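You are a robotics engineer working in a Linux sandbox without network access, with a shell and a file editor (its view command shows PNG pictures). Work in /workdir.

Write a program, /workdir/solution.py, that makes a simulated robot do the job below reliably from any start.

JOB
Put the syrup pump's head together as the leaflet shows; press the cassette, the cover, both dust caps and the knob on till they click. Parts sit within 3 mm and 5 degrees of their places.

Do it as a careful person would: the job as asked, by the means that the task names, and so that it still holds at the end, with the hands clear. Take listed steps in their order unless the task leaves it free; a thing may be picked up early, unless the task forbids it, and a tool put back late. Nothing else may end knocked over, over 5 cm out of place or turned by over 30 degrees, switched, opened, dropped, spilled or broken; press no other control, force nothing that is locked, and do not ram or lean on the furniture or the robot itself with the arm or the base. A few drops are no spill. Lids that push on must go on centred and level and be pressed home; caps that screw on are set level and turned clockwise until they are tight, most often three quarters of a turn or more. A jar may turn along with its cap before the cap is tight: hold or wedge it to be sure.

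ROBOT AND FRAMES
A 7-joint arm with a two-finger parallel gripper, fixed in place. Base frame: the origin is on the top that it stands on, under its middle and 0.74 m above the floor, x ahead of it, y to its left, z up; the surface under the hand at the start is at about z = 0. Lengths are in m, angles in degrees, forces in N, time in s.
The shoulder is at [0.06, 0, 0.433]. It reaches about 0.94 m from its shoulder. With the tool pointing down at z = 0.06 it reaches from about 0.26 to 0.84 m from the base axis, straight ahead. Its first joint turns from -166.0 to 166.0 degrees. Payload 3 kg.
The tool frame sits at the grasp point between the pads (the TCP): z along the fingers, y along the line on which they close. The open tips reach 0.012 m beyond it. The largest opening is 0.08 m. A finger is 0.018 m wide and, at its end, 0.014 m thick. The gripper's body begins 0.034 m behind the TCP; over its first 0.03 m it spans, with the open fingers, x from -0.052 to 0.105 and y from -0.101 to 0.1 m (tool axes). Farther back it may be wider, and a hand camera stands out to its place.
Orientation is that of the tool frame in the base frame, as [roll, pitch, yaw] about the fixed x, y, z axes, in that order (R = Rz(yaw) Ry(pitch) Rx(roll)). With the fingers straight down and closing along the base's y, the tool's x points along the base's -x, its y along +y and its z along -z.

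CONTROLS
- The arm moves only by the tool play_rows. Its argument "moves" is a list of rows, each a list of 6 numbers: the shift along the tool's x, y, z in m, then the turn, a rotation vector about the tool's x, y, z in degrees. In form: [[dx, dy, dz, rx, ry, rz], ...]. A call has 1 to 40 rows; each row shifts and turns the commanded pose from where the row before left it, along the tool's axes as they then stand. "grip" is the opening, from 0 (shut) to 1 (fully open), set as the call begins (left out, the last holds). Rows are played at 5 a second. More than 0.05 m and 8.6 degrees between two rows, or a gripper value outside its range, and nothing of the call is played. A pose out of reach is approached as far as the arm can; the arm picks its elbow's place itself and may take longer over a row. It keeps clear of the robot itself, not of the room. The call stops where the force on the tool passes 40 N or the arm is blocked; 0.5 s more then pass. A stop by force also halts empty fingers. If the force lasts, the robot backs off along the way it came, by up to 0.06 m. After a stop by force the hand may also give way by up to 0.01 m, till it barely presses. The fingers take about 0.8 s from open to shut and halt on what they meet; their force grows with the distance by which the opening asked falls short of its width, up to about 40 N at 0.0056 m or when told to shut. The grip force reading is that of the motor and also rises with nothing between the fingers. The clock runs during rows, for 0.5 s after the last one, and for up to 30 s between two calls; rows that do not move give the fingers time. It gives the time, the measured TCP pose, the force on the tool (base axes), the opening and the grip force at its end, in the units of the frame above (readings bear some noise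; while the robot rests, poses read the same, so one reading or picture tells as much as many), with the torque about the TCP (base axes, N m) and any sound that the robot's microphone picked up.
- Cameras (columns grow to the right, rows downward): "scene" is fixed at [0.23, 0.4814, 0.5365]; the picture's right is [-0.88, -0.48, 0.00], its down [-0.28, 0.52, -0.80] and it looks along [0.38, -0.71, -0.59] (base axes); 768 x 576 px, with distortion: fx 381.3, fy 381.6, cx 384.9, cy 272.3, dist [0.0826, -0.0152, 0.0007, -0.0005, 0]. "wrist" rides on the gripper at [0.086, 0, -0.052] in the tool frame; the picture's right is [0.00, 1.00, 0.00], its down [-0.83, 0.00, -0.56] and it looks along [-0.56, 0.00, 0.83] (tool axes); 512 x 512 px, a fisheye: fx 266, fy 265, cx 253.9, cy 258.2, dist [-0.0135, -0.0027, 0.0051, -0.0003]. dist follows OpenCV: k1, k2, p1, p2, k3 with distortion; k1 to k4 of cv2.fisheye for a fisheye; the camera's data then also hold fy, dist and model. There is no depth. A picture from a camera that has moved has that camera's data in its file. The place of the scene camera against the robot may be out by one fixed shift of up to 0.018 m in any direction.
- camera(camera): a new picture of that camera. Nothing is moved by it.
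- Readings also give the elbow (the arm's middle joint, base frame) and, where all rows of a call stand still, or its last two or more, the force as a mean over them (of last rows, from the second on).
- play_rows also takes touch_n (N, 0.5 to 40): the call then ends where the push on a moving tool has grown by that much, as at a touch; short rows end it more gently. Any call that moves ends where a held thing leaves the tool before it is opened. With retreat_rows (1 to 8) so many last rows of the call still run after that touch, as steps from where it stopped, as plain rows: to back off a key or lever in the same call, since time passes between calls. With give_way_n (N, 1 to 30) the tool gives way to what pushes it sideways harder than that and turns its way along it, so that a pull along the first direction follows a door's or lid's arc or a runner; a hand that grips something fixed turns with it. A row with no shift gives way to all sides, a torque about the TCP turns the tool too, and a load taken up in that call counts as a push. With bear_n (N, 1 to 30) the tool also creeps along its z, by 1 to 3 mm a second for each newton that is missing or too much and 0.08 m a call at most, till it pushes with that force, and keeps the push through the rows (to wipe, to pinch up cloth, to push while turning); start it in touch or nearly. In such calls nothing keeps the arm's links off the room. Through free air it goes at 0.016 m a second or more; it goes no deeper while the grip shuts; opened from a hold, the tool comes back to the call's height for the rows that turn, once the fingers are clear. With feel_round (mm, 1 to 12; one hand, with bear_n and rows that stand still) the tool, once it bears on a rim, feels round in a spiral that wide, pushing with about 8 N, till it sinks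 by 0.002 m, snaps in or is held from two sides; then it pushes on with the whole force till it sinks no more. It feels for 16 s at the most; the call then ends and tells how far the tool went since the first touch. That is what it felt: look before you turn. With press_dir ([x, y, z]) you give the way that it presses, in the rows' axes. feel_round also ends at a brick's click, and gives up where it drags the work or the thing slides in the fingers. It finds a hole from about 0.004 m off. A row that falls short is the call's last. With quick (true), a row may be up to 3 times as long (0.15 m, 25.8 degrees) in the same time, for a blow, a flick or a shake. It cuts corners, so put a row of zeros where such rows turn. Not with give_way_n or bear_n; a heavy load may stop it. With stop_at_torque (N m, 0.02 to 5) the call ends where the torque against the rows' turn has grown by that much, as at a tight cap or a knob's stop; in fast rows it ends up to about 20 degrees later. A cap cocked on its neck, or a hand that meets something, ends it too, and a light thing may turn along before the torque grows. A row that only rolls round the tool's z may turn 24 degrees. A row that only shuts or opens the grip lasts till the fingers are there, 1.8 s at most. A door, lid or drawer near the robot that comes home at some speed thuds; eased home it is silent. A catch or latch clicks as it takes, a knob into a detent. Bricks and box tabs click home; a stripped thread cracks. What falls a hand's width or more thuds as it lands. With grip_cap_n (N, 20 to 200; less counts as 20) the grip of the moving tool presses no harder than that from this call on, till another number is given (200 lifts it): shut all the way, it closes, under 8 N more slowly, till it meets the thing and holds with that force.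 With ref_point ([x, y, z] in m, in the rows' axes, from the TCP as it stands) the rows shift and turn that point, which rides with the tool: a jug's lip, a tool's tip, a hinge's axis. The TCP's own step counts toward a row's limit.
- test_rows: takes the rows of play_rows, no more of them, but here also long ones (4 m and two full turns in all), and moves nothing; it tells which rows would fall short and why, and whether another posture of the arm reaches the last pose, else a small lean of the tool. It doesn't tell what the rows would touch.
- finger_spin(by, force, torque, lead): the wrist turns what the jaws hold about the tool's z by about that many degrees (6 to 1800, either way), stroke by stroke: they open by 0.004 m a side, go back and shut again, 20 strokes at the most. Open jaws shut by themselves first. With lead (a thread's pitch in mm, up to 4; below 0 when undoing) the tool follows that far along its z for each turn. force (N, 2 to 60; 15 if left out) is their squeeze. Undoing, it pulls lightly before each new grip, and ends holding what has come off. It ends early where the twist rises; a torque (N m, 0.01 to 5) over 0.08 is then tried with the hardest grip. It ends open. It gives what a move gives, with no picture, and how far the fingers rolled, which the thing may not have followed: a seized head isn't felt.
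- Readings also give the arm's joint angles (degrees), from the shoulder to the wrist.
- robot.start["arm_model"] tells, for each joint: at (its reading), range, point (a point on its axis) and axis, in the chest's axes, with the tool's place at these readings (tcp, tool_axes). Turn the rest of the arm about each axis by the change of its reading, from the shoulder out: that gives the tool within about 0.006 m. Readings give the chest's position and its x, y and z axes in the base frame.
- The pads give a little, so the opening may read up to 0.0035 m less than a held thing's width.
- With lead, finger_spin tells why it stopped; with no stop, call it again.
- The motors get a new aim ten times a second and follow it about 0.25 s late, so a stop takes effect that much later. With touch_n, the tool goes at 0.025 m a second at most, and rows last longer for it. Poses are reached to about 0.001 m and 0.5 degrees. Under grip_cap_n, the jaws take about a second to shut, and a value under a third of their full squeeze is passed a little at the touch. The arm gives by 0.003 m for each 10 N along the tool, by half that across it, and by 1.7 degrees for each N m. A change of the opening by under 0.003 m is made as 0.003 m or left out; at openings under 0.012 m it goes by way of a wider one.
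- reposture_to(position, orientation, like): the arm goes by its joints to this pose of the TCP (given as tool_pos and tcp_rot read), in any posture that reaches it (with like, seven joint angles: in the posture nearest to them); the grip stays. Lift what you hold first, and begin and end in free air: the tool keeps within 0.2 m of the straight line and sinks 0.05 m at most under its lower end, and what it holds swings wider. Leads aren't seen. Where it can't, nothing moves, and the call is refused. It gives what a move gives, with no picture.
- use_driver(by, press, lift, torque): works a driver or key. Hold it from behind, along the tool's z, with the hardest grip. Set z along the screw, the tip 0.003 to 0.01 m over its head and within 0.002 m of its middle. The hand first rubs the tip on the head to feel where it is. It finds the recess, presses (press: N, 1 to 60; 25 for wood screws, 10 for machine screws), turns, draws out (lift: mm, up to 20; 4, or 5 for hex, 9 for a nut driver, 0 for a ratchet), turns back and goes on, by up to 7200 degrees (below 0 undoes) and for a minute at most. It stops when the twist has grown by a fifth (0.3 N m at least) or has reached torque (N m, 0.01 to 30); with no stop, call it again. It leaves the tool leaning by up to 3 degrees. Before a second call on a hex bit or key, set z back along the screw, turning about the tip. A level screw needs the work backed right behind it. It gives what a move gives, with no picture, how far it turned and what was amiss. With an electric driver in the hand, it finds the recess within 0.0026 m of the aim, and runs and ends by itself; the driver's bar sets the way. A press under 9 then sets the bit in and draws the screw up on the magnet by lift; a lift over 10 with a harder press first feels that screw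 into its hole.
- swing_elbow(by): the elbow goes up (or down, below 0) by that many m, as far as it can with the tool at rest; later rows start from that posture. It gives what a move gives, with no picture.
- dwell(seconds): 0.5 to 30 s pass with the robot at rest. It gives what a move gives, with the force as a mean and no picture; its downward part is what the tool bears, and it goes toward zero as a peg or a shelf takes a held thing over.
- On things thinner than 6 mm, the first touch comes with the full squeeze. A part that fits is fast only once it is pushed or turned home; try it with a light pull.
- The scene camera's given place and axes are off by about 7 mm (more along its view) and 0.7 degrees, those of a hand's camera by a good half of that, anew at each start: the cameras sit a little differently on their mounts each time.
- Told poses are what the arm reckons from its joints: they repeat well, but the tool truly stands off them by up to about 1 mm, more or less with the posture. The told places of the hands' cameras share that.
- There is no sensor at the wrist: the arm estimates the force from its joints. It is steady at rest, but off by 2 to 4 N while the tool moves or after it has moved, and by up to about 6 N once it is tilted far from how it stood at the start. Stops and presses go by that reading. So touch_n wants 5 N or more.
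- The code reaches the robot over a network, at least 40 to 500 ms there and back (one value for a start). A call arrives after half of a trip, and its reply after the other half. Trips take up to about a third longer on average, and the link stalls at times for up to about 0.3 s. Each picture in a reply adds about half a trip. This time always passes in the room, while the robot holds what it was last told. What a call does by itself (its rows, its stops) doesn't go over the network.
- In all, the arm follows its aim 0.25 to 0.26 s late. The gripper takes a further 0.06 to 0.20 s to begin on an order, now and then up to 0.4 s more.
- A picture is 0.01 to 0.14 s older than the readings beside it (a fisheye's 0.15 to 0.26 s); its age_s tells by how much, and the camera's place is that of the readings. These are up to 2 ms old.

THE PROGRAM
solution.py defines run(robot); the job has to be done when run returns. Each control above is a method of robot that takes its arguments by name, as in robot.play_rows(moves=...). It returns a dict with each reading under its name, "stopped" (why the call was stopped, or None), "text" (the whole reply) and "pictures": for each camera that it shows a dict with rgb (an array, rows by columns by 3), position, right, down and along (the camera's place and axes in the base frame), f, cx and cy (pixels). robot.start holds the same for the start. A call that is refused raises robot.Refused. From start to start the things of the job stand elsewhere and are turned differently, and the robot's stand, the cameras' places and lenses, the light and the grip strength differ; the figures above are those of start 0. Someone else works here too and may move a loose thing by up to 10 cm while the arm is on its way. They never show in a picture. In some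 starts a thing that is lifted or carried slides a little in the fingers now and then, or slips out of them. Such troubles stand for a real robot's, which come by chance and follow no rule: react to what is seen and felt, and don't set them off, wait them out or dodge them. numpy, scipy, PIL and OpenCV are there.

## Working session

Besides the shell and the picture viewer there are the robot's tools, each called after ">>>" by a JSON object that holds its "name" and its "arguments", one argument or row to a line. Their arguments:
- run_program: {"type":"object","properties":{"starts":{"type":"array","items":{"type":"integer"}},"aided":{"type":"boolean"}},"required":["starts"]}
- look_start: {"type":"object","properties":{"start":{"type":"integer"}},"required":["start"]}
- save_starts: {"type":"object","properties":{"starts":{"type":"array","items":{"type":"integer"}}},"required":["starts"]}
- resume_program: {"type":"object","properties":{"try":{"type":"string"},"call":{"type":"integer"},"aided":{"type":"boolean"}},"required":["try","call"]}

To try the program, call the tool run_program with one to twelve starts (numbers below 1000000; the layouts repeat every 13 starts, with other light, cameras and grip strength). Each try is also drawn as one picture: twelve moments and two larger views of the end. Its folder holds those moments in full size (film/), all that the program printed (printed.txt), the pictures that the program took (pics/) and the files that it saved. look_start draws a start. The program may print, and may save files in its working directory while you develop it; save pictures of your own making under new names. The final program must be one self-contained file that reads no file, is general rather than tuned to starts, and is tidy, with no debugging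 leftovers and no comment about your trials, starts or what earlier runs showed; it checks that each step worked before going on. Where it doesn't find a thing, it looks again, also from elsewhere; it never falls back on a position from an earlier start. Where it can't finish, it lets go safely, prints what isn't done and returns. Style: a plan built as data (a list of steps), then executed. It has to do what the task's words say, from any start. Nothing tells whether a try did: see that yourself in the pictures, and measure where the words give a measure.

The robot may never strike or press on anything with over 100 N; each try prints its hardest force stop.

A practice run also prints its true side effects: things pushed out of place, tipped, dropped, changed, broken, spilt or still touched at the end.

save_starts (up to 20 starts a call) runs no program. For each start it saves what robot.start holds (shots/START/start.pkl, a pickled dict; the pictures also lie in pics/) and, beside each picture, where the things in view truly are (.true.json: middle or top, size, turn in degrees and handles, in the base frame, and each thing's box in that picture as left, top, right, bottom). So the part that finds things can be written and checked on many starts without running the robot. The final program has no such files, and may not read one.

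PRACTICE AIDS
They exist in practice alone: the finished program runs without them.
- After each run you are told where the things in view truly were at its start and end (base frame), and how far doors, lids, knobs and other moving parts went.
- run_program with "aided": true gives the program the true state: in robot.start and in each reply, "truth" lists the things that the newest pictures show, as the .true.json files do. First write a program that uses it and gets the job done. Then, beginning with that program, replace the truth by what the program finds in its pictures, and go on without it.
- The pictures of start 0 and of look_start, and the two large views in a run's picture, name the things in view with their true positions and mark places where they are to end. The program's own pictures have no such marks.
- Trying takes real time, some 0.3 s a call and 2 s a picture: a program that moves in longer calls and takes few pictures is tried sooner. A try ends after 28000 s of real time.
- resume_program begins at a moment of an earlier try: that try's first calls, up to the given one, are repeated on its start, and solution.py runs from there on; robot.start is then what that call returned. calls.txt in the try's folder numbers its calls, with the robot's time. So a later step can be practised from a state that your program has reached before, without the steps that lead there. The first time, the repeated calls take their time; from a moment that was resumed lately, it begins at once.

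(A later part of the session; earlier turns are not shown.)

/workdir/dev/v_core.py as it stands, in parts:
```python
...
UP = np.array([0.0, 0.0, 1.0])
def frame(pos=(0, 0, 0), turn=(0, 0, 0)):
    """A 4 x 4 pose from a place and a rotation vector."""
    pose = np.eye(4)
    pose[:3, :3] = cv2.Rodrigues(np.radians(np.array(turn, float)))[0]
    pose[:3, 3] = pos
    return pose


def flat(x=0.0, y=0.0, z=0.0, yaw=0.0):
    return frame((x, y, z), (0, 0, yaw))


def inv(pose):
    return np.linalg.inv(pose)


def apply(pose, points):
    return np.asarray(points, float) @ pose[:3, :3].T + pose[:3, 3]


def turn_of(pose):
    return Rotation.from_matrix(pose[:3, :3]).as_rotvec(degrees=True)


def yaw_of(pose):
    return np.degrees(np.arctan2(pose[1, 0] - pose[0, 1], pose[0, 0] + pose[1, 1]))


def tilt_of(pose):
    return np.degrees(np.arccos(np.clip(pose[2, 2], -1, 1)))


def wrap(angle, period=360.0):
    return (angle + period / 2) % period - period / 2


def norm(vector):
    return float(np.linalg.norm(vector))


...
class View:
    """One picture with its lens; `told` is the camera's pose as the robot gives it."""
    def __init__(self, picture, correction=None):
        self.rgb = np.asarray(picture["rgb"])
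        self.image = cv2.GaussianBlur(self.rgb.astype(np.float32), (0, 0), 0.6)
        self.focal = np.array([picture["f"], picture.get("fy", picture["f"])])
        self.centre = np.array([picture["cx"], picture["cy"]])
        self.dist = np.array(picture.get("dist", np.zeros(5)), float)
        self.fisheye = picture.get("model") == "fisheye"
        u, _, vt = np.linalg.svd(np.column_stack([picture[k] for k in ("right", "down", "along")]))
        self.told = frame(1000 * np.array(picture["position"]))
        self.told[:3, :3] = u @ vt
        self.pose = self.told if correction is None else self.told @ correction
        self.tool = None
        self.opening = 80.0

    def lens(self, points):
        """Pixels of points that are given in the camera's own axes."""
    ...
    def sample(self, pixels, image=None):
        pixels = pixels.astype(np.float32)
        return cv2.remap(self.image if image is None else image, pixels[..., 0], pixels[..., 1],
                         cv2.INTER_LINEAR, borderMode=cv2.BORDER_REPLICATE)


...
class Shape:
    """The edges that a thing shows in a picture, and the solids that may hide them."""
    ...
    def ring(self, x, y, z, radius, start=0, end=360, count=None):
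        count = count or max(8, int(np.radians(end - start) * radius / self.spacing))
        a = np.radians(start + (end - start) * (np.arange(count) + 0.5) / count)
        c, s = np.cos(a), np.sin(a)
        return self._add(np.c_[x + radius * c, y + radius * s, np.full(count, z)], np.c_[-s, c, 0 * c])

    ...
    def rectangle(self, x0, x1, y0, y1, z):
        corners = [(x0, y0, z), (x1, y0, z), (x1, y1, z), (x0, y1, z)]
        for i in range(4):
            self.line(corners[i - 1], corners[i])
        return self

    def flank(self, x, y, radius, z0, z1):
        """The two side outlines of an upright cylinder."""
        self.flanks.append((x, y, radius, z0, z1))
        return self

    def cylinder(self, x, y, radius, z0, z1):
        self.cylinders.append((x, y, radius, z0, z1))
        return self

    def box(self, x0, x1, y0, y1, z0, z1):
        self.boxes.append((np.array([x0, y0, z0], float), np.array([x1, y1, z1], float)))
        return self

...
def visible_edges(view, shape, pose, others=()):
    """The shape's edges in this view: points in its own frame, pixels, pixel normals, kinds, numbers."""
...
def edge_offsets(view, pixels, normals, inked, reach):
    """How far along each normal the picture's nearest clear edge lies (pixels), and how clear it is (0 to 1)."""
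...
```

View /workdir/m1.png

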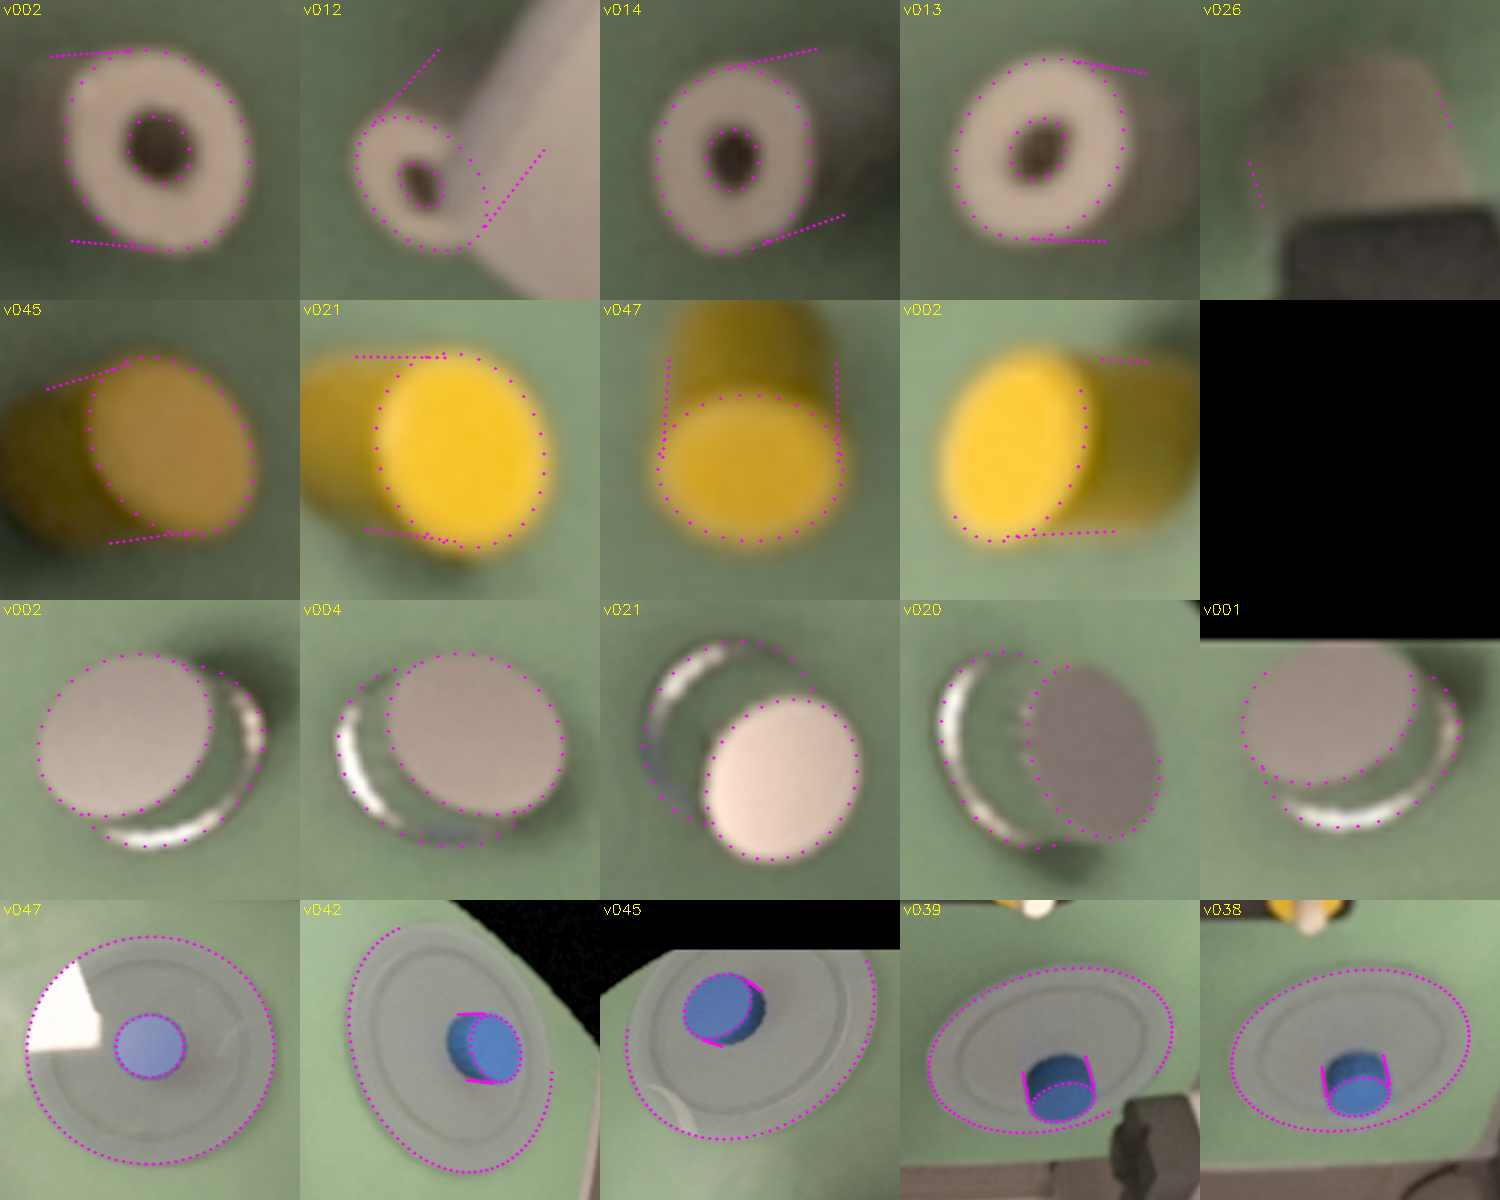

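```bash
cd /workdir; cat > dev/v_fit.py <<'E'


def match(view, shape, pose, others, reach):
    """Pairs the shape's visible edge points with the picture's edges."""
    points, pixels, normals, inked, _ = visible_edges(view, shape, pose, others)
    if not len(points):
        return points, pixels, normals, np.zeros(0)
    offsets, clear = edge_offsets(view, pixels, normals, inked, reach)
    return points, pixels + offsets[:, None] * normals, normals, clear


def misfit(view, camera, pose, pairs):
    points, found, normals, _ = pairs
    return ((view.lens(apply(inv(camera) @ pose, points)) - found) * normals).sum(1)


def solve(residuals, clear, start, spread, scale, rounds=3):
    """Robust Gauss-Newton on pixel residuals; `spread` is each unknown's prior doubt, 0 to keep it fixed."""
    x, free = start.copy(), np.flatnonzero(spread)
    for _ in range(rounds):
        r = residuals(x)
        slopes = np.column_stack([(residuals(x + 0.01 * np.eye(len(x))[i]) - r) / 0.01 for i in free])
        weight = clear / (1 + (r / scale) ** 2) ** 2
        prior = 1 / spread[free] ** 2
        x[free] -= np.linalg.solve(slopes.T @ (weight[:, None] * slopes) + np.diag(prior),
                                   slopes.T @ (weight * r) + prior * x[free])
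    return x


def fit(views, shape, guess, spread, others=(), reaches=(4, 3, 2, 2)):
    """Refines a pose on the pictures' edges; gives it with the share of the edges that it explains."""
    x, spread = np.zeros(6), np.array(spread, float)

    def pose_at(x):
        return guess @ frame(x[:3], x[3:])

    def residuals(x):
        return np.concatenate([misfit(v, v.pose, pose_at(x), p) for v, p in zip(views, pairs)])

    for reach in reaches:
        pairs = [match(v, shape, pose_at(x), [*others, *v.occluders], reach) for v in views]
        clear = np.concatenate([p[3] for p in pairs])
        if len(clear) < 12:
            return guess, 0.0
        x = solve(residuals, clear, x, spread, 0.45 * reach)
    return pose_at(x), float(np.mean(np.minimum(2 * clear, 1) * (np.abs(residuals(x)) < 0.8)))


def search(view, shape, guess, shifts, turns=((0, 0, 0),), others=(), keep=1):
    """Tries the guess at every shift (base axes) and turn (own axes); gives the poses that lie best on edges."""
    ranked, to_camera = [], inv(view.pose)
    for turn in turns:
        pose = guess @ frame(turn=turn)
        points, _, normals, _, _ = visible_edges(view, shape, pose, [*others, *view.occluders])
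        if len(points) < 12:
            continue
        pick = np.linspace(0, len(points) - 1, min(len(points), 90)).astype(int)
        nx, ny = normals[pick].T
        pixels = view.lens(apply(to_camera @ pose, points[pick])[None] + (shifts @ to_camera[:3, :3].T)[:, None])
        xx, xy, yy = np.moveaxis(view.sample(pixels, view.contrast()), 2, 0)
        across = np.sqrt(np.maximum(xx * nx * nx + 2 * xy * nx * ny + yy * ny * ny, 0))
        along = np.sqrt(np.maximum(xx * ny * ny - 2 * xy * nx * ny + yy * nx * nx, 0))
        score = (np.maximum(across - along, 0) / (across + 0.025)).mean(1)
        ranked.append((score.max(), frame(shifts[score.argmax()]) @ pose))
    ranked.sort(key=lambda entry: -entry[0])
    return [pose for _, pose in ranked[:keep]]


def disc_of_shifts(radius, step):
    line = np.arange(-round(radius / step), round(radius / step) + 1) * step
    x, y = np.meshgrid(line, line)
    return np.c_[x.ravel(), y.ravel(), np.zeros(x.size)][np.hypot(x, y).ravel() <= radius + 1e-6]


def yaws(angles):
    return [(0, 0, angle) for angle in angles]
E
python3 - <<'E'
s=open('/workdir/dev/v_core.py').read()
s=s.replace("""        self.tool = None
        self.opening = 80.0
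""","""        self.tool, self.occluders, self._contrast = None, [], None

    def contrast(self):
        \"\"\"The colour gradients' tensor (xx, xy, yy) per pixel, relative to the local brightness.\"\"\"
        if self._contrast is None:
            soft = cv2.GaussianBlur(self.image, (0, 0), 0.8)
            level = 8 * (cv2.blur(soft.mean(2), (7, 7)) + 40)[..., None]
            gx, gy = cv2.Sobel(soft, cv2.CV_32F, 1, 0) / level, cv2.Sobel(soft, cv2.CV_32F, 0, 1) / level
            self._contrast = np.dstack([(gx * gx).sum(2), (gx * gy).sum(2), (gy * gy).sum(2)])
        return self._contrast
""")
open('/workdir/dev/v_core.py','w').write(s)
E
cat > dev/v_parts.py <<'E'


# ---------------------------------------------------------------- the pump's parts

MAT_TOP = 10.0
DRIVE_TOP = 72.3
SPINDLE = (92.0, -48.0)
PIN = 14.14
CORNERS = ((1, 1), (-1, 1), (-1, -1), (1, -1))
PORT_X, PORT_Y = 31.0, -51.0


def drive_shape():
    """Its frame lies on the top at the shaft, x toward the display and y toward the back."""
    shape = Shape().rectangle(72.1, 112.2, 18.15, 40.05, 0).ring(0, 0, 0.2, 11.1)
    for angle in np.radians(np.arange(-45, 226, 30)):
        ray, centre = np.array([np.cos(angle), np.sin(angle), 0]), np.array([*SPINDLE, 0])
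        shape.line(centre + 15.7 * ray, centre + 18.3 * ray, inked=True)
    for x in (-36.15, -32.2, -25.8, 39.1):
        shape.line((x, -73.5, 0), (x, -68, 0), inked=True)
    shape.line((37, -66.9, 0), (42, -66.9, 0), inked=True)
    shape.cylinder(-55, 0, 3, 0, 44).cylinder(55, 0, 4, 0, 44).cylinder(*SPINDLE, 3, 0, 12)
    return shape.box(-3.5, 3.5, -3.5, 3.5, 0, 30).box(-77, 123, -81.5, 58.5, MAT_TOP - DRIVE_TOP, -0.5)


def rotor_shape():
    shape = Shape().ring(0, 0, 4.3, 28).rectangle(-3.7, 3.7, -3.7, 3.7, 34).flank(0, 0, 7.4, 8, 30)
    for sx, sy in CORNERS:
        shape.flank(sx * PIN, sy * PIN, 2.4, 12, 29).cylinder(sx * PIN, sy * PIN, 2.4, 4, 32)
        shape.ring(sx * PIN, sy * PIN, 32, 1.65)
    return shape.cylinder(0, 0, 7.4, 4, 33.5).cylinder(0, 0, 28, 0, 4.3)


def roller_shape():
    shape = Shape(0.7).ring(0, 0, 18, 7.85).ring(0, 0, 18, 2.7).ring(0, 0, 0, 7.85).ring(0, 0, 0, 2.7)
    return shape.flank(0, 0, 7.85, 1, 17).cylinder(0, 0, 7.85, 0, 18)


def star_shape():
    """The arm at +x +y is the pointed one."""
    shape = Shape(0.8).ring(0, 0, 4, 8.3)
    for k, (sx, sy) in enumerate(CORNERS):
        shape.ring(sx * PIN, sy * PIN, 4, 2.85)
        if k:
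            shape.ring(sx * PIN, sy * PIN, 4, 7.5, 90 * k - 45, 90 * k + 135)
        shape.line((sx * 3.7, sy * 14.3, 4), (sx * 8.8, sy * 19.4, 4))
        shape.line((sx * 14.3, sy * 3.7, 4), (sx * 19.4, sy * 8.8, 4))
        shape.cylinder(sx * PIN, sy * PIN, 7.5, 0, 4)
    return shape.cylinder(0, 0, 14.5, 0, 4)


def cassette_shape():
    """Its frame lies under the middle between the ears; the red port is at -x."""
    shape = Shape(1.5).ring(0, 0, 38, 43.9, 0, 180).ring(0, 0, 38, 34, 0, 180)
    shape.line((-22, -60, 38), (22, -60, 38)).line((-30, -41, 38), (30, -41, 38))
    for side, bore in ((-1, 3.05), (1, 4.05)):
        shape.line((side * 43.9, -10, 38), (side * 43.9, -55, 38)).line((side * 34, 0, 38), (side * 34, -40, 38))
        shape.ring(side * 55, 0, 38, 8.7, -10 - 90 * side, 190 - 90 * side).ring(side * 55, 0, 38, bore, count=20)
        shape.ring(side * PORT_X, PORT_Y, 38.4, 8.95, count=48)
        shape.cylinder(side * PORT_X, PORT_Y, 3.5, 38, 50).cylinder(side * 55, 0, 8.7, 0, 38)
        shape.box(side * 39 - 4.9, side * 39 + 4.9, -60, 0, 0, 38)
    for angle in np.radians(np.arange(5, 180, 10)):
        shape.cylinder(39 * np.cos(angle), 39 * np.sin(angle), 4.9, 0, 38)
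    return shape.box(-43.9, 43.9, -60, -41, 0, 38)


def cover_shape():
    shape = Shape().ring(0, 0, 26, 10.3).flank(0, 0, 10.7, 10, 24).ring(0, 0, 8, 41.6, count=90)
    return shape.cylinder(0, 0, 10.7, 8, 25.5)


def cap_shape():
    shape = Shape(0.7).ring(0, 0, 16.2, 7.0).ring(0, 0, 0, 6.9).flank(0, 0, 6.9, 1, 15)
    return shape.cylinder(0, 0, 6.9, 0, 16.2)


def knob_shape():
    return Shape(0.7).ring(0, 0, 18, 10.55).ring(0, 0, 2, 12.3).cylinder(0, 0, 10.55, 0, 18)


def hand_shape(opening):
    """Fingers, body and camera in the tool's frame."""
    shape = Shape()
    for side in (-1, 1):
        shape.box(-9.3, 9.3, *sorted([side * opening / 2, side * (opening / 2 + 14)]), -7, 10)
        shape.box(-10.5, 10.5, *sorted([side * (opening / 2 + 2), side * (opening / 2 + 26)]), -40, -7)
    return shape.box(-52, 32, -102, 102, -130, -34)
E
cat > dev/v_arm.py <<'E'


# ---------------------------------------------------------------- the arm

DOWN = frame(turn=(0, 180, 0))
STILL = [0.0] * 6


def pointing_down(pos, heading):
    """The tool upright at a place, with its camera toward the compass angle `heading`."""
    return flat(*pos, heading - 180) @ DOWN


def shifted(pose, shift):
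    return frame(shift) @ pose


def raised(pose, height):
    return shifted(pose, height * UP)


class Arm:
    """Moves and pictures in the base frame. It keeps the commanded pose, which the rows start from."""

    def __init__(self, robot):
        self.robot = robot
        self.model = robot.start["arm_model"]
        self.shoulder = 1000 * (np.array(robot.start["chest position"]) + self.model["point"][0])
        self.correction, self.offset, self.heard = np.eye(4), np.zeros(3), []
        self.aim = None
        self.note(robot.start)

    def note(self, reply, aim=None):
        self.reply = reply
        self.pose = frame(1000 * np.array(reply["tool_pos"]))
        self.pose[:3, :3] = Rotation.from_euler("xyz", reply["tcp_rot"], degrees=True).as_matrix()
        self.opening, self.force = 1000 * reply["opening"], np.array(reply["force"], float)
        self.joints = np.array(reply["joint angles"], float)
        self.aim = self.pose if aim is None or reply["stopped"] else aim
        self.heard += [line for line in reply["text"].lower().splitlines() if "click" in line]

    def rows(self, poses, step, turn=7.0):
        rows, at = [], self.aim
        for pose in poses:
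            shift, spin = pose[:3, 3] - at[:3, 3], turn_of(inv(at) @ pose)
            count = int(np.ceil(max(norm(shift) / step, norm(spin) / turn, 0.01)))
            for _ in range(count):
                move = frame(at[:3, :3].T @ shift / count, spin / count)
                rows.append([float(v) for v in (*move[:3, 3] / 1000, *spin / count)])
                at = at @ move
        return rows

    def play(self, rows, **options):
        """Plays rows, in as many calls as it takes; says whether they ran to their end."""
        for first in range(0, len(rows), 40):
            batch, aim = rows[first:first + 40], self.aim
            for row in batch:
                aim = aim @ frame(1000 * np.array(row[:3]), row[3:])
            self.note(self.robot.play_rows(moves=batch, **options), aim)
            if self.reply["stopped"]:
                return False
        return True

    def go(self, *poses, step=35.0, rest=1, **options):
        return self.play(self.rows(poses, step) + [STILL] * rest, **options)

    def grip(self, width, wait=3, **options):
        self.play([STILL] * wait, grip=float(np.clip(width / 80, 0, 1)), **options)

    def view(self, camera="wrist"):
        picture = self.robot.camera(camera=camera)["pictures"][camera]
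        view = View(picture)
        if camera == "wrist":
            view.tool = self.pose
            view.occluders = [(hand_shape(self.opening), self.pose)]
            self.place_camera(view)
        return view

    def place_camera(self, view):
        view.pose = shifted(view.told, -self.offset) @ self.correction
E
cat > dev/debug.py <<'E'


import pickle
_n=[0]; _tag=['']
def tag(t): _tag[0]=t; print('==',t)
np.set_printoptions(precision=2,suppress=True,linewidth=170)
_view=Arm.view
def _dview(self,camera='wrist'):
    r=self.robot.camera(camera=camera); 
    class R:
        def camera(s,camera): return r
    rob=self.robot; self.robot=R()
    try: v=_view(self,camera)
    finally: self.robot=rob
    pickle.dump(dict(pic=r['pictures'][camera],reply={k:x for k,x in self.reply.items() if k not in('pictures','truth','arm_model')},truth=r.get('truth'),corr=self.correction,off=self.offset),open(f'v{_n[0]:03d}_{_tag[0].replace(" ","")}.pkl','wb'))
    v.n=_n[0]; _n[0]+=1; self.truth=r.get('truth') or getattr(self,'truth',None)
    return v
Arm.view=_dview
_note=Arm.note
_calls=[]
def _dnote(self,reply,aim=None):
    _note(self,reply,aim)
    known=('clock','tool_pos','tcp_rot','force','ft_torque','opening','gripper_force','joint angles','elbow','joints allow','chest ','truth')
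    extra=[l for l in reply['text'].splitlines() if not l.startswith(known)]
    e=(self.pose[:3,3]-aim[:3,3]) if aim is not None else np.zeros(3)
    r=turn_of(self.pose@inv(aim)) if aim is not None else np.zeros(3)
    print(f"   . t{reply['clock']} p{self.pose[:3,3]} e{e} r{r} F{self.force} o{self.opening:.1f} J{np.round(self.joints).astype(int).tolist()}",*extra)
Arm.note=_dnote
def pz(P): return f"({P[0,3]:.2f} {P[1,3]:.2f} {P[2,3]:.2f} yaw {yaw_of(P):.2f} tilt {tilt_of(P):.2f})"
E
cat > dev/e3.py <<'E'

CAMERA_OUT=86.4
def over(target,heading,height,ahead=CAMERA_OUT):
    a=np.radians(heading)
    return pointing_down((target[0]-ahead*np.cos(a),target[1]-ahead*np.sin(a),height),heading)

def lean(arm,pose):
    """tilts the tool outward about its TCP as far as the elbow-up posture needs"""
    d=pose[:3,3]-arm.shoulder; r=norm(d[:2]); axis=np.array([-d[1],d[0],0])/r
    for t in range(0,45):
        P=frame(pose[:3,3])@frame(turn=axis*t)@frame(-pose[:3,3])@pose
        z=-P[:3,2]; out=np.array([d[0],d[1],0])/r; out=out-z*(out@z); out/=norm(out)
        w=P[:3,3]+207*z-88*out
        if norm(w-arm.shoulder)>214: break
    return P
def travel(arm,goal,h=170):
    a=arm.aim; pts=[]
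    def seg(p,q):
        n=int(max(1,np.ceil(norm(q-p)/30)))
        return [p+(q-p)*(i+1)/n for i in range(n)]
    p0=a[:3,3]; p1=goal[:3,3]
    az=lambda p: np.degrees(np.arctan2(p[1],p[0]-60))
    def head(P):
        y=np.degrees(np.arctan2(P[1,0],P[0,0])); return az(P[:3,3])+wrap(y-az(P[:3,3])-225)+225
    h0,h1=head(a),head(goal)
    A=np.r_[p0[:2],max(h,p0[2])]; B=np.r_[p1[:2],max(h,p1[2])]
    for p in seg(p0,A): pts.append(lean(arm,pointing_down(p,h0)))
    n=int(max(1,np.ceil(norm(B-A)/30),np.ceil(abs(h1-h0)/7)))
    for i in range(1,n+1): pts.append(lean(arm,pointing_down(A+(B-A)*i/n,h0+(h1-h0)*i/n)))
    for p in seg(B,p1)[:-1]: pts.append(lean(arm,pointing_down(p,h1)))
    arm.go(*pts,goal,rest=2)
    if abs(arm.joints[2])>20:
        aim=arm.aim; arm.note(arm.robot.swing_elbow(by=0.2),aim); arm.go(goal,rest=2)

def calibrate(arm,guess):
    shape=drive_shape(); views=[];pairs=[]
    c=apply(guess,(35,-15,0)); y=yaw_of(guess)
    for hd,h,ah in ((0,160,45),(-90,160,60),(0,200,70),(90,160,60),(180,160,45)):
        travel(arm,over(c,y+hd,h,ah),160); v=arm.view()
        g=search(v,shape,guess,disc_of_shifts(14,1.0),yaws((-2,0,2)))[0]
        P,q=fit([v],shape,g,(5,5,5,0.7,0.7,3),reaches=(5,4,3,2,2)); print('cal view',pz(P),q)
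        views.append(v); pairs.append(match(v,shape,P,v.occluders,2))
    A=np.vstack([np.hstack([v.tool[:3,:3],np.eye(3)]) for v in views]); b=np.concatenate([v.told[:3,3]-v.tool[:3,3] for v in views])
    A=np.vstack([A,[0,0,0,0,0,1]]); b=np.r_[b,0]
    sol=np.linalg.lstsq(A,b,rcond=None)[0]; arm.offset=sol[3:]; print('mount',sol,(A@sol-b).std())
    def res(x): return np.concatenate([misfit(v,shifted(v.told,-arm.offset)@frame(x[:3],x[3:6]),guess@flat(x[6],x[7],0,x[8]),p) for v,p in zip(views,pairs)])
    clear=np.concatenate([p[3] for p in pairs]); x=np.zeros(9)
    for sc in (30,5,1.5,0.8): x=solve(res,clear,x,np.array([8,8,8,1,1,1,30,30,10.]),sc)
    print('cal',x,np.median(np.abs(res(x))))
    arm.correction=frame(x[:3],x[3:6])
    return guess@flat(x[6],x[7],0,x[8])

def settle(arm,goal,lift=6,tol=0.25,tries=4):
    aim=goal
    for i in range(tries):
        arm.go(raised(aim,lift),aim,step=6,rest=2)
        err=arm.pose[:3,3]-goal[:3,3]; rot=turn_of(arm.pose@inv(goal))
        print('settle',i,err,rot)
        if norm(err[:2])<tol and norm(rot)<0.35: break
        aim=shifted(aim,-err*0.9); aim[:3,:3]=frame(turn=-rot*0.8)[:3,:3]@aim[:3,:3]

def truth(arm,name,near=None):
    T=[t for t in arm.truth if t['name']==name]
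    if near is not None: T.sort(key=lambda t:norm(np.array(t['centre'][:2])*1000-near[:2]))
    return T[0]
def run(robot):
    arm=Arm(robot); arm.truth=robot.start['truth']; T0=list(arm.truth)
    t=truth(arm,'pump drive'); D=flat(t['centre'][0]*1000,t['centre'][1]*1000,DRIVE_TOP,t['yaw'])@flat(-23,11.5)
    tag('cal'); D=calibrate(arm,D); print('drive',pz(D))
    rollers=sorted([t for t in T0 if t['name']=='pump roller'],key=lambda t:-norm(t['centre']))
    get=lambda n:[t for t in T0 if t['name']==n][0]
    # name, truth, shape, foot z, origin offset, grip point, pick heading, place heading, width, seat, engage, press, lean
    steps=[('rotor',get('pump rotor'),rotor_shape(),10,(0,0),(0,0,27),90,90,15,flat(0,0,0),30,0,0)]
    for k,(sx,sy) in enumerate(CORNERS):
        hd=45 if sx*sy>0 else -45
        steps.append((f'roller{k}',rollers[k],roller_shape(),10,(0,0),(0,0,16),-90 if k>1 else hd,hd,16,flat(sx*PIN,sy*PIN,4.3),28,0,0))
    steps+=[('star',get('star plate'),star_shape(),19,(0,0),(0,0,8.5),0,0,44,flat(0,0,22.3),12,0,0),
      ('cassette',get('tube cassette'),cassette_shape(),10,(0,8),(0,-50.5,33),180,180,19,flat(0,0,0),44,30,0),
      ('cover',get('clear pump cover'),cover_shape(),10,(0,0),(0,0,23),180,180,22,flat(0,0,33),6,30,10),
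      ('red',get('red dust cap'),cap_shape(),10,(0,0),(0,0,16),-90,-90,14,flat(-PORT_X,PORT_Y,38.4),12,25,0),
      ('yellow',get('yellow dust cap'),cap_shape(),10,(0,0),(0,0,16),-90,-90,14,flat(PORT_X,PORT_Y,38.4),12,25,0),
      ('knob',get('speed knob'),knob_shape(),10,(0,0),(0,0,16),-90,-90,22,flat(*SPINDLE,0),12,25,0)]
    placed=[]
    for name,t,shape,foot,org,gp,h_pick,h_put,width,seat,engage,press,ln in steps:
        tag(name); y=yaw_of(D)
        G=flat(t['centre'][0]*1000,t['centre'][1]*1000,foot,y)@flat(*org)
        big=name=='cassette'
        look=lean(arm,over(G[:3,3],y+h_pick,125 if big else 100 if name in('rotor','cover') else 85, 0 if name in ('cassette','cover') else 70))
        travel(arm,look); arm.grip(80 if name=='star' else width+14); v=arm.view()
        rnd=name not in('rotor','star','cassette')
        g=search(v,shape,G,disc_of_shifts(5,0.5))[0]
        P,q=fit([v],shape,g,(3,3,0.3,0,0,0 if rnd else 5)); print('found',pz(P),q,'view',v.n,'truth',t['centre'],t['yaw'])
        P[2,3]=foot
        grip=pointing_down(gp,h_pick)@frame(turn=(0,-ln,0))
        goal=P@grip
        print('grasp z axis',goal[:3,2])
        arm.go(lean(arm,raised(goal,45)),raised(goal,22),step=20,rest=2,grip=(width+14)/80); v=arm.view()
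        P2,q=fit([v],shape,P,(3,3,0.3,0,0,0 if rnd else 5)); print('close',pz(P2),q,'view',v.n)
        arm.go(raised(goal,8),step=6,rest=0,touch_n=8); settle(arm,goal,lift=6,tries=2,tol=0.4)
        arm.grip(0,wait=5); v=arm.view()
        held=inv(arm.pose)@P
        P3,q=fit([v],shape,P,(2,2,0.3,0.3,0.3,0 if rnd else 3)); print('gripped',pz(P3),q,'view',v.n,'in tool',(inv(arm.pose)@P3)[:3,3],'expected',held[:3,3])
        want=inv(grip)
        held[1,3]=want[1,3]
        arm.go(raised(arm.aim,12),step=6,rest=0)
        dh=h_put-h_pick
        S=D@seat@flat(yaw=dh)
        travel(arm,raised(S@inv(held),engage+25),185); v=arm.view()
        P4,q=fit([v],shape,arm.pose@held,(2,2,2,3,3,0 if rnd else 3)); print('carried',q,'view',v.n,'in tool',(inv(arm.pose)@P4)[:3,3],'turn',turn_of(inv(held)@inv(arm.pose)@P4))
        D2,q=fit([v],drive_shape(),D,(2,2,0.3,0,0,2),others=placed+[(shape,arm.pose@held)]); print('drive now',pz(D2),q)
        if name.startswith('roller') or name=='star':
            R2,q=fit([v],rotor_shape(),D,(1,1,0.3,0,0,3),others=placed[1:]+[(shape,arm.pose@held)]); print('rotor now',pz(R2),q)
            if name=='roller0': Rr=R2.copy(); Rr[2,3]=DRIVE_TOP
            S=Rr@seat@flat(yaw=dh)
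        goal=S@inv(held)
        settle(arm,raised(goal,engage+3)); v=arm.view()
        depth=engage+3-(4 if name=='star' else 0)
        ok=arm.go(raised(arm.aim,-min(depth,10)),step=1.0,rest=2,touch_n=6); print('enter',ok,'above seat',arm.pose[2,3]-goal[2,3])
        if ok and depth>10:
            ok=arm.go(raised(arm.aim,-(depth-10+(0 if name=='star' else 3))),step=1.5,rest=2,touch_n=8); print('down',ok,'above seat',arm.pose[2,3]-goal[2,3])
        if press and arm.pose[2,3]-goal[2,3]<6:
            for k in range(7):
                arm.go(raised(arm.aim,-1.5),step=1.5,rest=2); print('press',k,arm.force,'above seat',arm.pose[2,3]-goal[2,3],arm.heard)
                if arm.heard or abs(arm.force[2])>press: break
            arm.heard=[]
            v=arm.view()
            if abs(arm.force[2])>3: arm.go(raised(arm.aim,0.25*abs(arm.force[2])),rest=2)
        v=arm.view()
        arm.grip(arm.opening+7,wait=4)
        arm.go(raised(arm.pose,45),step=8,rest=2); v=arm.view()
        P5,q=fit([v],shape,S,(0.5,0.5,3,2,2,0 if rnd else 3),others=placed); print('placed',pz(inv(D)@P5),q,'view',v.n)
        placed.append((shape,S))
    tag('end')
    travel(arm,over(D[:3,3],yaw_of(D),170,60)); arm.view()
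E
cat dev/v_core.py dev/v_fit.py dev/v_parts.py dev/v_arm.py dev/debug.py dev/e3.py > solution.py; python3 -c "import solution"
```

```text
(no output)
```

>>> {"name": "run_program", "arguments": {
  "starts": [5],
  "aided": true
}}

```text
start 5: the program ran to its end; ended at 498 s after 272 calls; force stops 8, the hardest at 54 N; side effects: none; picture: runs/005_start5/film.png
truly, at the start (base frame, m): pump drive middle [0.499, -0.112, 0.063], turned 179.0 degrees; pump rotor middle [0.674, -0.115, 0.027], turned 179.0 degrees; pump roller middle [0.771, -0.007, 0.019], turned 89.0 degrees; pump roller middle [0.716, -0.006, 0.019], turned 89.0 degrees; pump roller middle [0.661, -0.005, 0.019], turned 89.0 degrees; pump roller middle [0.606, -0.004, 0.019], turned 89.0 degrees; star plate middle [0.769, -0.117, 0.021], turned 179.0 degrees; tube cassette middle [0.294, -0.111, 0.035], turned 179.0 degrees; clear pump cover middle [0.236, 0.027, 0.023], turned 89.0 degrees; red dust cap middle [0.326, 0.026, 0.019], turned 89.0 degrees; yellow dust cap middle [0.381, 0.025, 0.019], turned 89.0 degrees; speed knob middle [0.461, 0.023, 0.019], turned 89.0 degrees; green parts board middle [0.5, -0.052, 0.01], turned 179.0 degrees
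truly, at the end (base frame, m): pump drive middle [0.495, -0.117, 0.063], turned 176.0 degrees; pump rotor middle [0.633, -0.126, 0.03], turned -67.0 degrees; pump roller middle [0.503, -0.139, 0.082], turned 87.0 degrees; pump roller middle [0.534, -0.137, 0.081], turned 94.0 degrees; pump roller middle [0.763, 0.016, 0.018], turned 105.0 degrees; pump roller middle [0.506, -0.109, 0.081], turned 130.0 degrees; star plate middle [0.52, -0.124, 0.096], turned 165.0 degrees; tube cassette middle [0.518, -0.108, 0.12], turned -178.0 degrees; clear pump cover middle [0.521, -0.107, 0.143], turned 89.0 degrees; red dust cap middle [0.632, -0.05, 0.017], turned -171.0 degrees; yellow dust cap middle [0.489, -0.07, 0.134], turned 144.0 degrees; speed knob middle [0.442, -0.071, 0.083], turned 100.0 degrees; green parts board middle [0.5, -0.052, 0.01], turned 179.0 degrees
 . t474.5 p[460.5  23.3  38.1] e[-1.03  0.04 -0.62] r[-0.02  0.24 -0.04] F[-1.3 -2.2  0.9] o22.2 J[8, 38, 2, 145, 33, -3, 68] stops so far: 8, the hardest at 54 N
   . t478.0 p[429.  -75.7 124.9] e[ 0.07 -0.27 -0.2 ] r[0.21 0.4  0.  ] F[ 0.6 -1.3  0.8] o22.2 J[11, 19, -14, 155, 36, 8, 53] mean force: [0.81, -1.3, 0.55] stops so far: 8, the hardest at 54 N
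carried 0.6892572045326233 view 78 in tool [ 5.5  -0.02 12.9 ] turn [-2.59 -0.28 -0.  ]
drive now (515.87 -129.95 72.62 yaw 176.15 tilt 0.00) 1.0
   . t480.5 p[430.4 -74.8 108.2] e[1.47 0.63 5.1 ] r[-0.12 -1.1   0.4 ] F[-0.7  1.6 13.6] o22.2 J[3, 23, -5, 154, 42, 3, 48] mean force: [-0.84, 1.62, 13.81] stops so far: 8, the hardest at 54 N
settle 0 [1.47 0.63 5.1 ] [-0.12 -1.1   0.4 ]
   . t482.2 p[430.9 -74.9 106.9] e[3.29 1.1  8.39] r[-0.51 -1.97  0.83] F[-1.3  3.4 20.3] o22.2 J[3, 23, -5, 154, 42, 2, 48] mean force: [-1.7, 3.69, 20.69] stops so far: 8, the hardest at 54 N
settle 1 [1.97 0.53 3.8 ] [-0.42 -1.09  0.51]
   . t483.8 p[430.5 -74.9 105.9] e[ 4.66  1.58 10.81] r[-0.85 -2.95  1.33] F[ 0.7  5.1 23.7] o22.2 J[3, 24, -5, 154, 42, 2, 47] mean force: [0.35, 5.23, 24.11] stops so far: 8, the hardest at 54 N
settle 2 [1.57 0.53 2.8 ] [-0.42 -1.19  0.61]
   . t485.5 p[430.1 -74.8 106.1] e[ 5.68  2.16 13.53] r[-1.17 -3.4   1.82] F[ 0.1  6.9 30.4] o22.2 J[4, 23, -6, 154, 41, 3, 48] mean force: [-0.13, 6.99, 30.62] stops so far: 8, the hardest at 54 N
settle 3 [1.17 0.63 3.  ] [-0.41 -0.69  0.6 ]
   . t487.7 p[431.1 -74.5 106.6] e[ 6.68  2.46 24.03] r[-1.38 -4.2   2.02] F[ 0.1 -0.2  7.5] o22.2 J[3, 23, -5, 154, 42, 2, 47] stops so far: 8, the hardest at 54 N stopped in row 4: the force on the tool changed by as much as was asked; the commanded pose now lies on the row's line, as far along as the tool got
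enter False above seat 18.499999999999986
   . t490.5 p[431.4 -74.6 107.1] e[ 0.3 -0.1  0.5] r[-0.  -0.2  0. ] F[ 0.3 -2.3  3.3] o29.3 J[3, 23, -4, 154, 42, 2, 47] mean force: [0.32, -2.25, 3.38] stops so far: 8, the hardest at 54 N
   . t492.9 p[430.9 -74.7 150.6] e[-0.5 -0.1 -1.5] r[ 0.31  0.7  -0.31] F[-0.6 -1.8  0.9] o29.3 J[17, 14, -21, 158, 30, 9, 57] mean force: [-0.65, -1.89, 0.88] stops so far: 8, the hardest at 54 N
placed (91.97 -47.97 0.54 yaw 0.00 tilt 0.88) 0.21194013953208923 view 81
== end
   . t497.7 p[ 579.4 -126.8  167.5] e[-0.72 -1.16 -2.5 ] r[ 0.11  0.6  -0.55] F[ 0.1 -0.5  1.8] o29.3 J[-3, 25, -10, 129, 10, 27, -19] mean force: [0.2, -0.47, 1.64] stops so far: 8, the hardest at 54 N
```

```bash
cd /workdir; ls; ls dev runs runs/005_start5; wc -l dev/*.py
```

```text
dev
m1.png
m2.png
pics
runs
shots
solution.py
start0
tab.py
dev:
ba0.py
base.py
cam.py
d1.py
d2.py
d3.py
debug.py
e1.py
e2.py
e3.py
h5.npy
h5b.npy
m1.py
mfit.py
t1.py
t2.py
v_arm.py
v_core.py
v_fit.py
v_parts.py

runs:
002_start1
003_start0
004_start5
005_start5

runs/005_start5:
calls.txt
film
film.png
pics
printed.txt
solution.py
v000_cal.pkl
v001_cal.pkl
v002_cal.pkl
v003_cal.pkl
v004_cal.pkl
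v005_rotor.pkl
v006_rotor.pkl
v007_rotor.pkl
v008_rotor.pkl
v009_rotor.pkl
v010_rotor.pkl
v011_rotor.pkl
v012_roller0.pkl
v013_roller0.pkl
v014_roller0.pkl
v015_roller0.pkl
v016_roller0.pkl
v017_roller0.pkl
v018_roller0.pkl
v019_roller1.pkl
v020_roller1.pkl
v021_roller1.pkl
v022_roller1.pkl
v023_roller1.pkl
v024_roller1.pkl
v025_roller1.pkl
v026_roller2.pkl
v027_roller2.pkl
v028_roller2.pkl
v029_roller2.pkl
v030_roller2.pkl
v031_roller2.pkl
v032_roller2.pkl
v033_roller3.pkl
v034_roller3.pkl
v035_roller3.pkl
v036_roller3.pkl
v037_roller3.pkl
v038_roller3.pkl
v039_roller3.pkl
v040_star.pkl
v041_star.pkl
v042_star.pkl
v043_star.pkl
v044_star.pkl
v045_star.pkl
v046_star.pkl
v047_cassette.pkl
v048_cassette.pkl
v049_cassette.pkl
v050_cassette.pkl
v051_cassette.pkl
v052_cassette.pkl
v053_cassette.pkl
v054_cover.pkl
v055_cover.pkl
v056_cover.pkl
v057_cover.pkl
v058_cover.pkl
v059_cover.pkl
v060_cover.pkl
v061_red.pkl
v062_red.pkl
v063_red.pkl
v064_red.pkl
v065_red.pkl
v066_red.pkl
v067_red.pkl
v068_yellow.pkl
v069_yellow.pkl
v070_yellow.pkl
v071_yellow.pkl
v072_yellow.pkl
v073_yellow.pkl
v074_yellow.pkl
v075_knob.pkl
v076_knob.pkl
v077_knob.pkl
v078_knob.pkl
v079_knob.pkl
v080_knob.pkl
v081_knob.pkl
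v082_end.pkl
   42 dev/ba0.py
   65 dev/base.py
   44 dev/cam.py
   35 dev/d1.py
   45 dev/d2.py
   19 dev/d3.py
   29 dev/debug.py
   19 dev/e1.py
   66 dev/e2.py
  134 dev/e3.py
   12 dev/m1.py
   60 dev/mfit.py
   12 dev/t1.py
   39 dev/t2.py
   80 dev/v_arm.py
  221 dev/v_core.py
   76 dev/v_fit.py
   87 dev/v_parts.py
 1085 total
```

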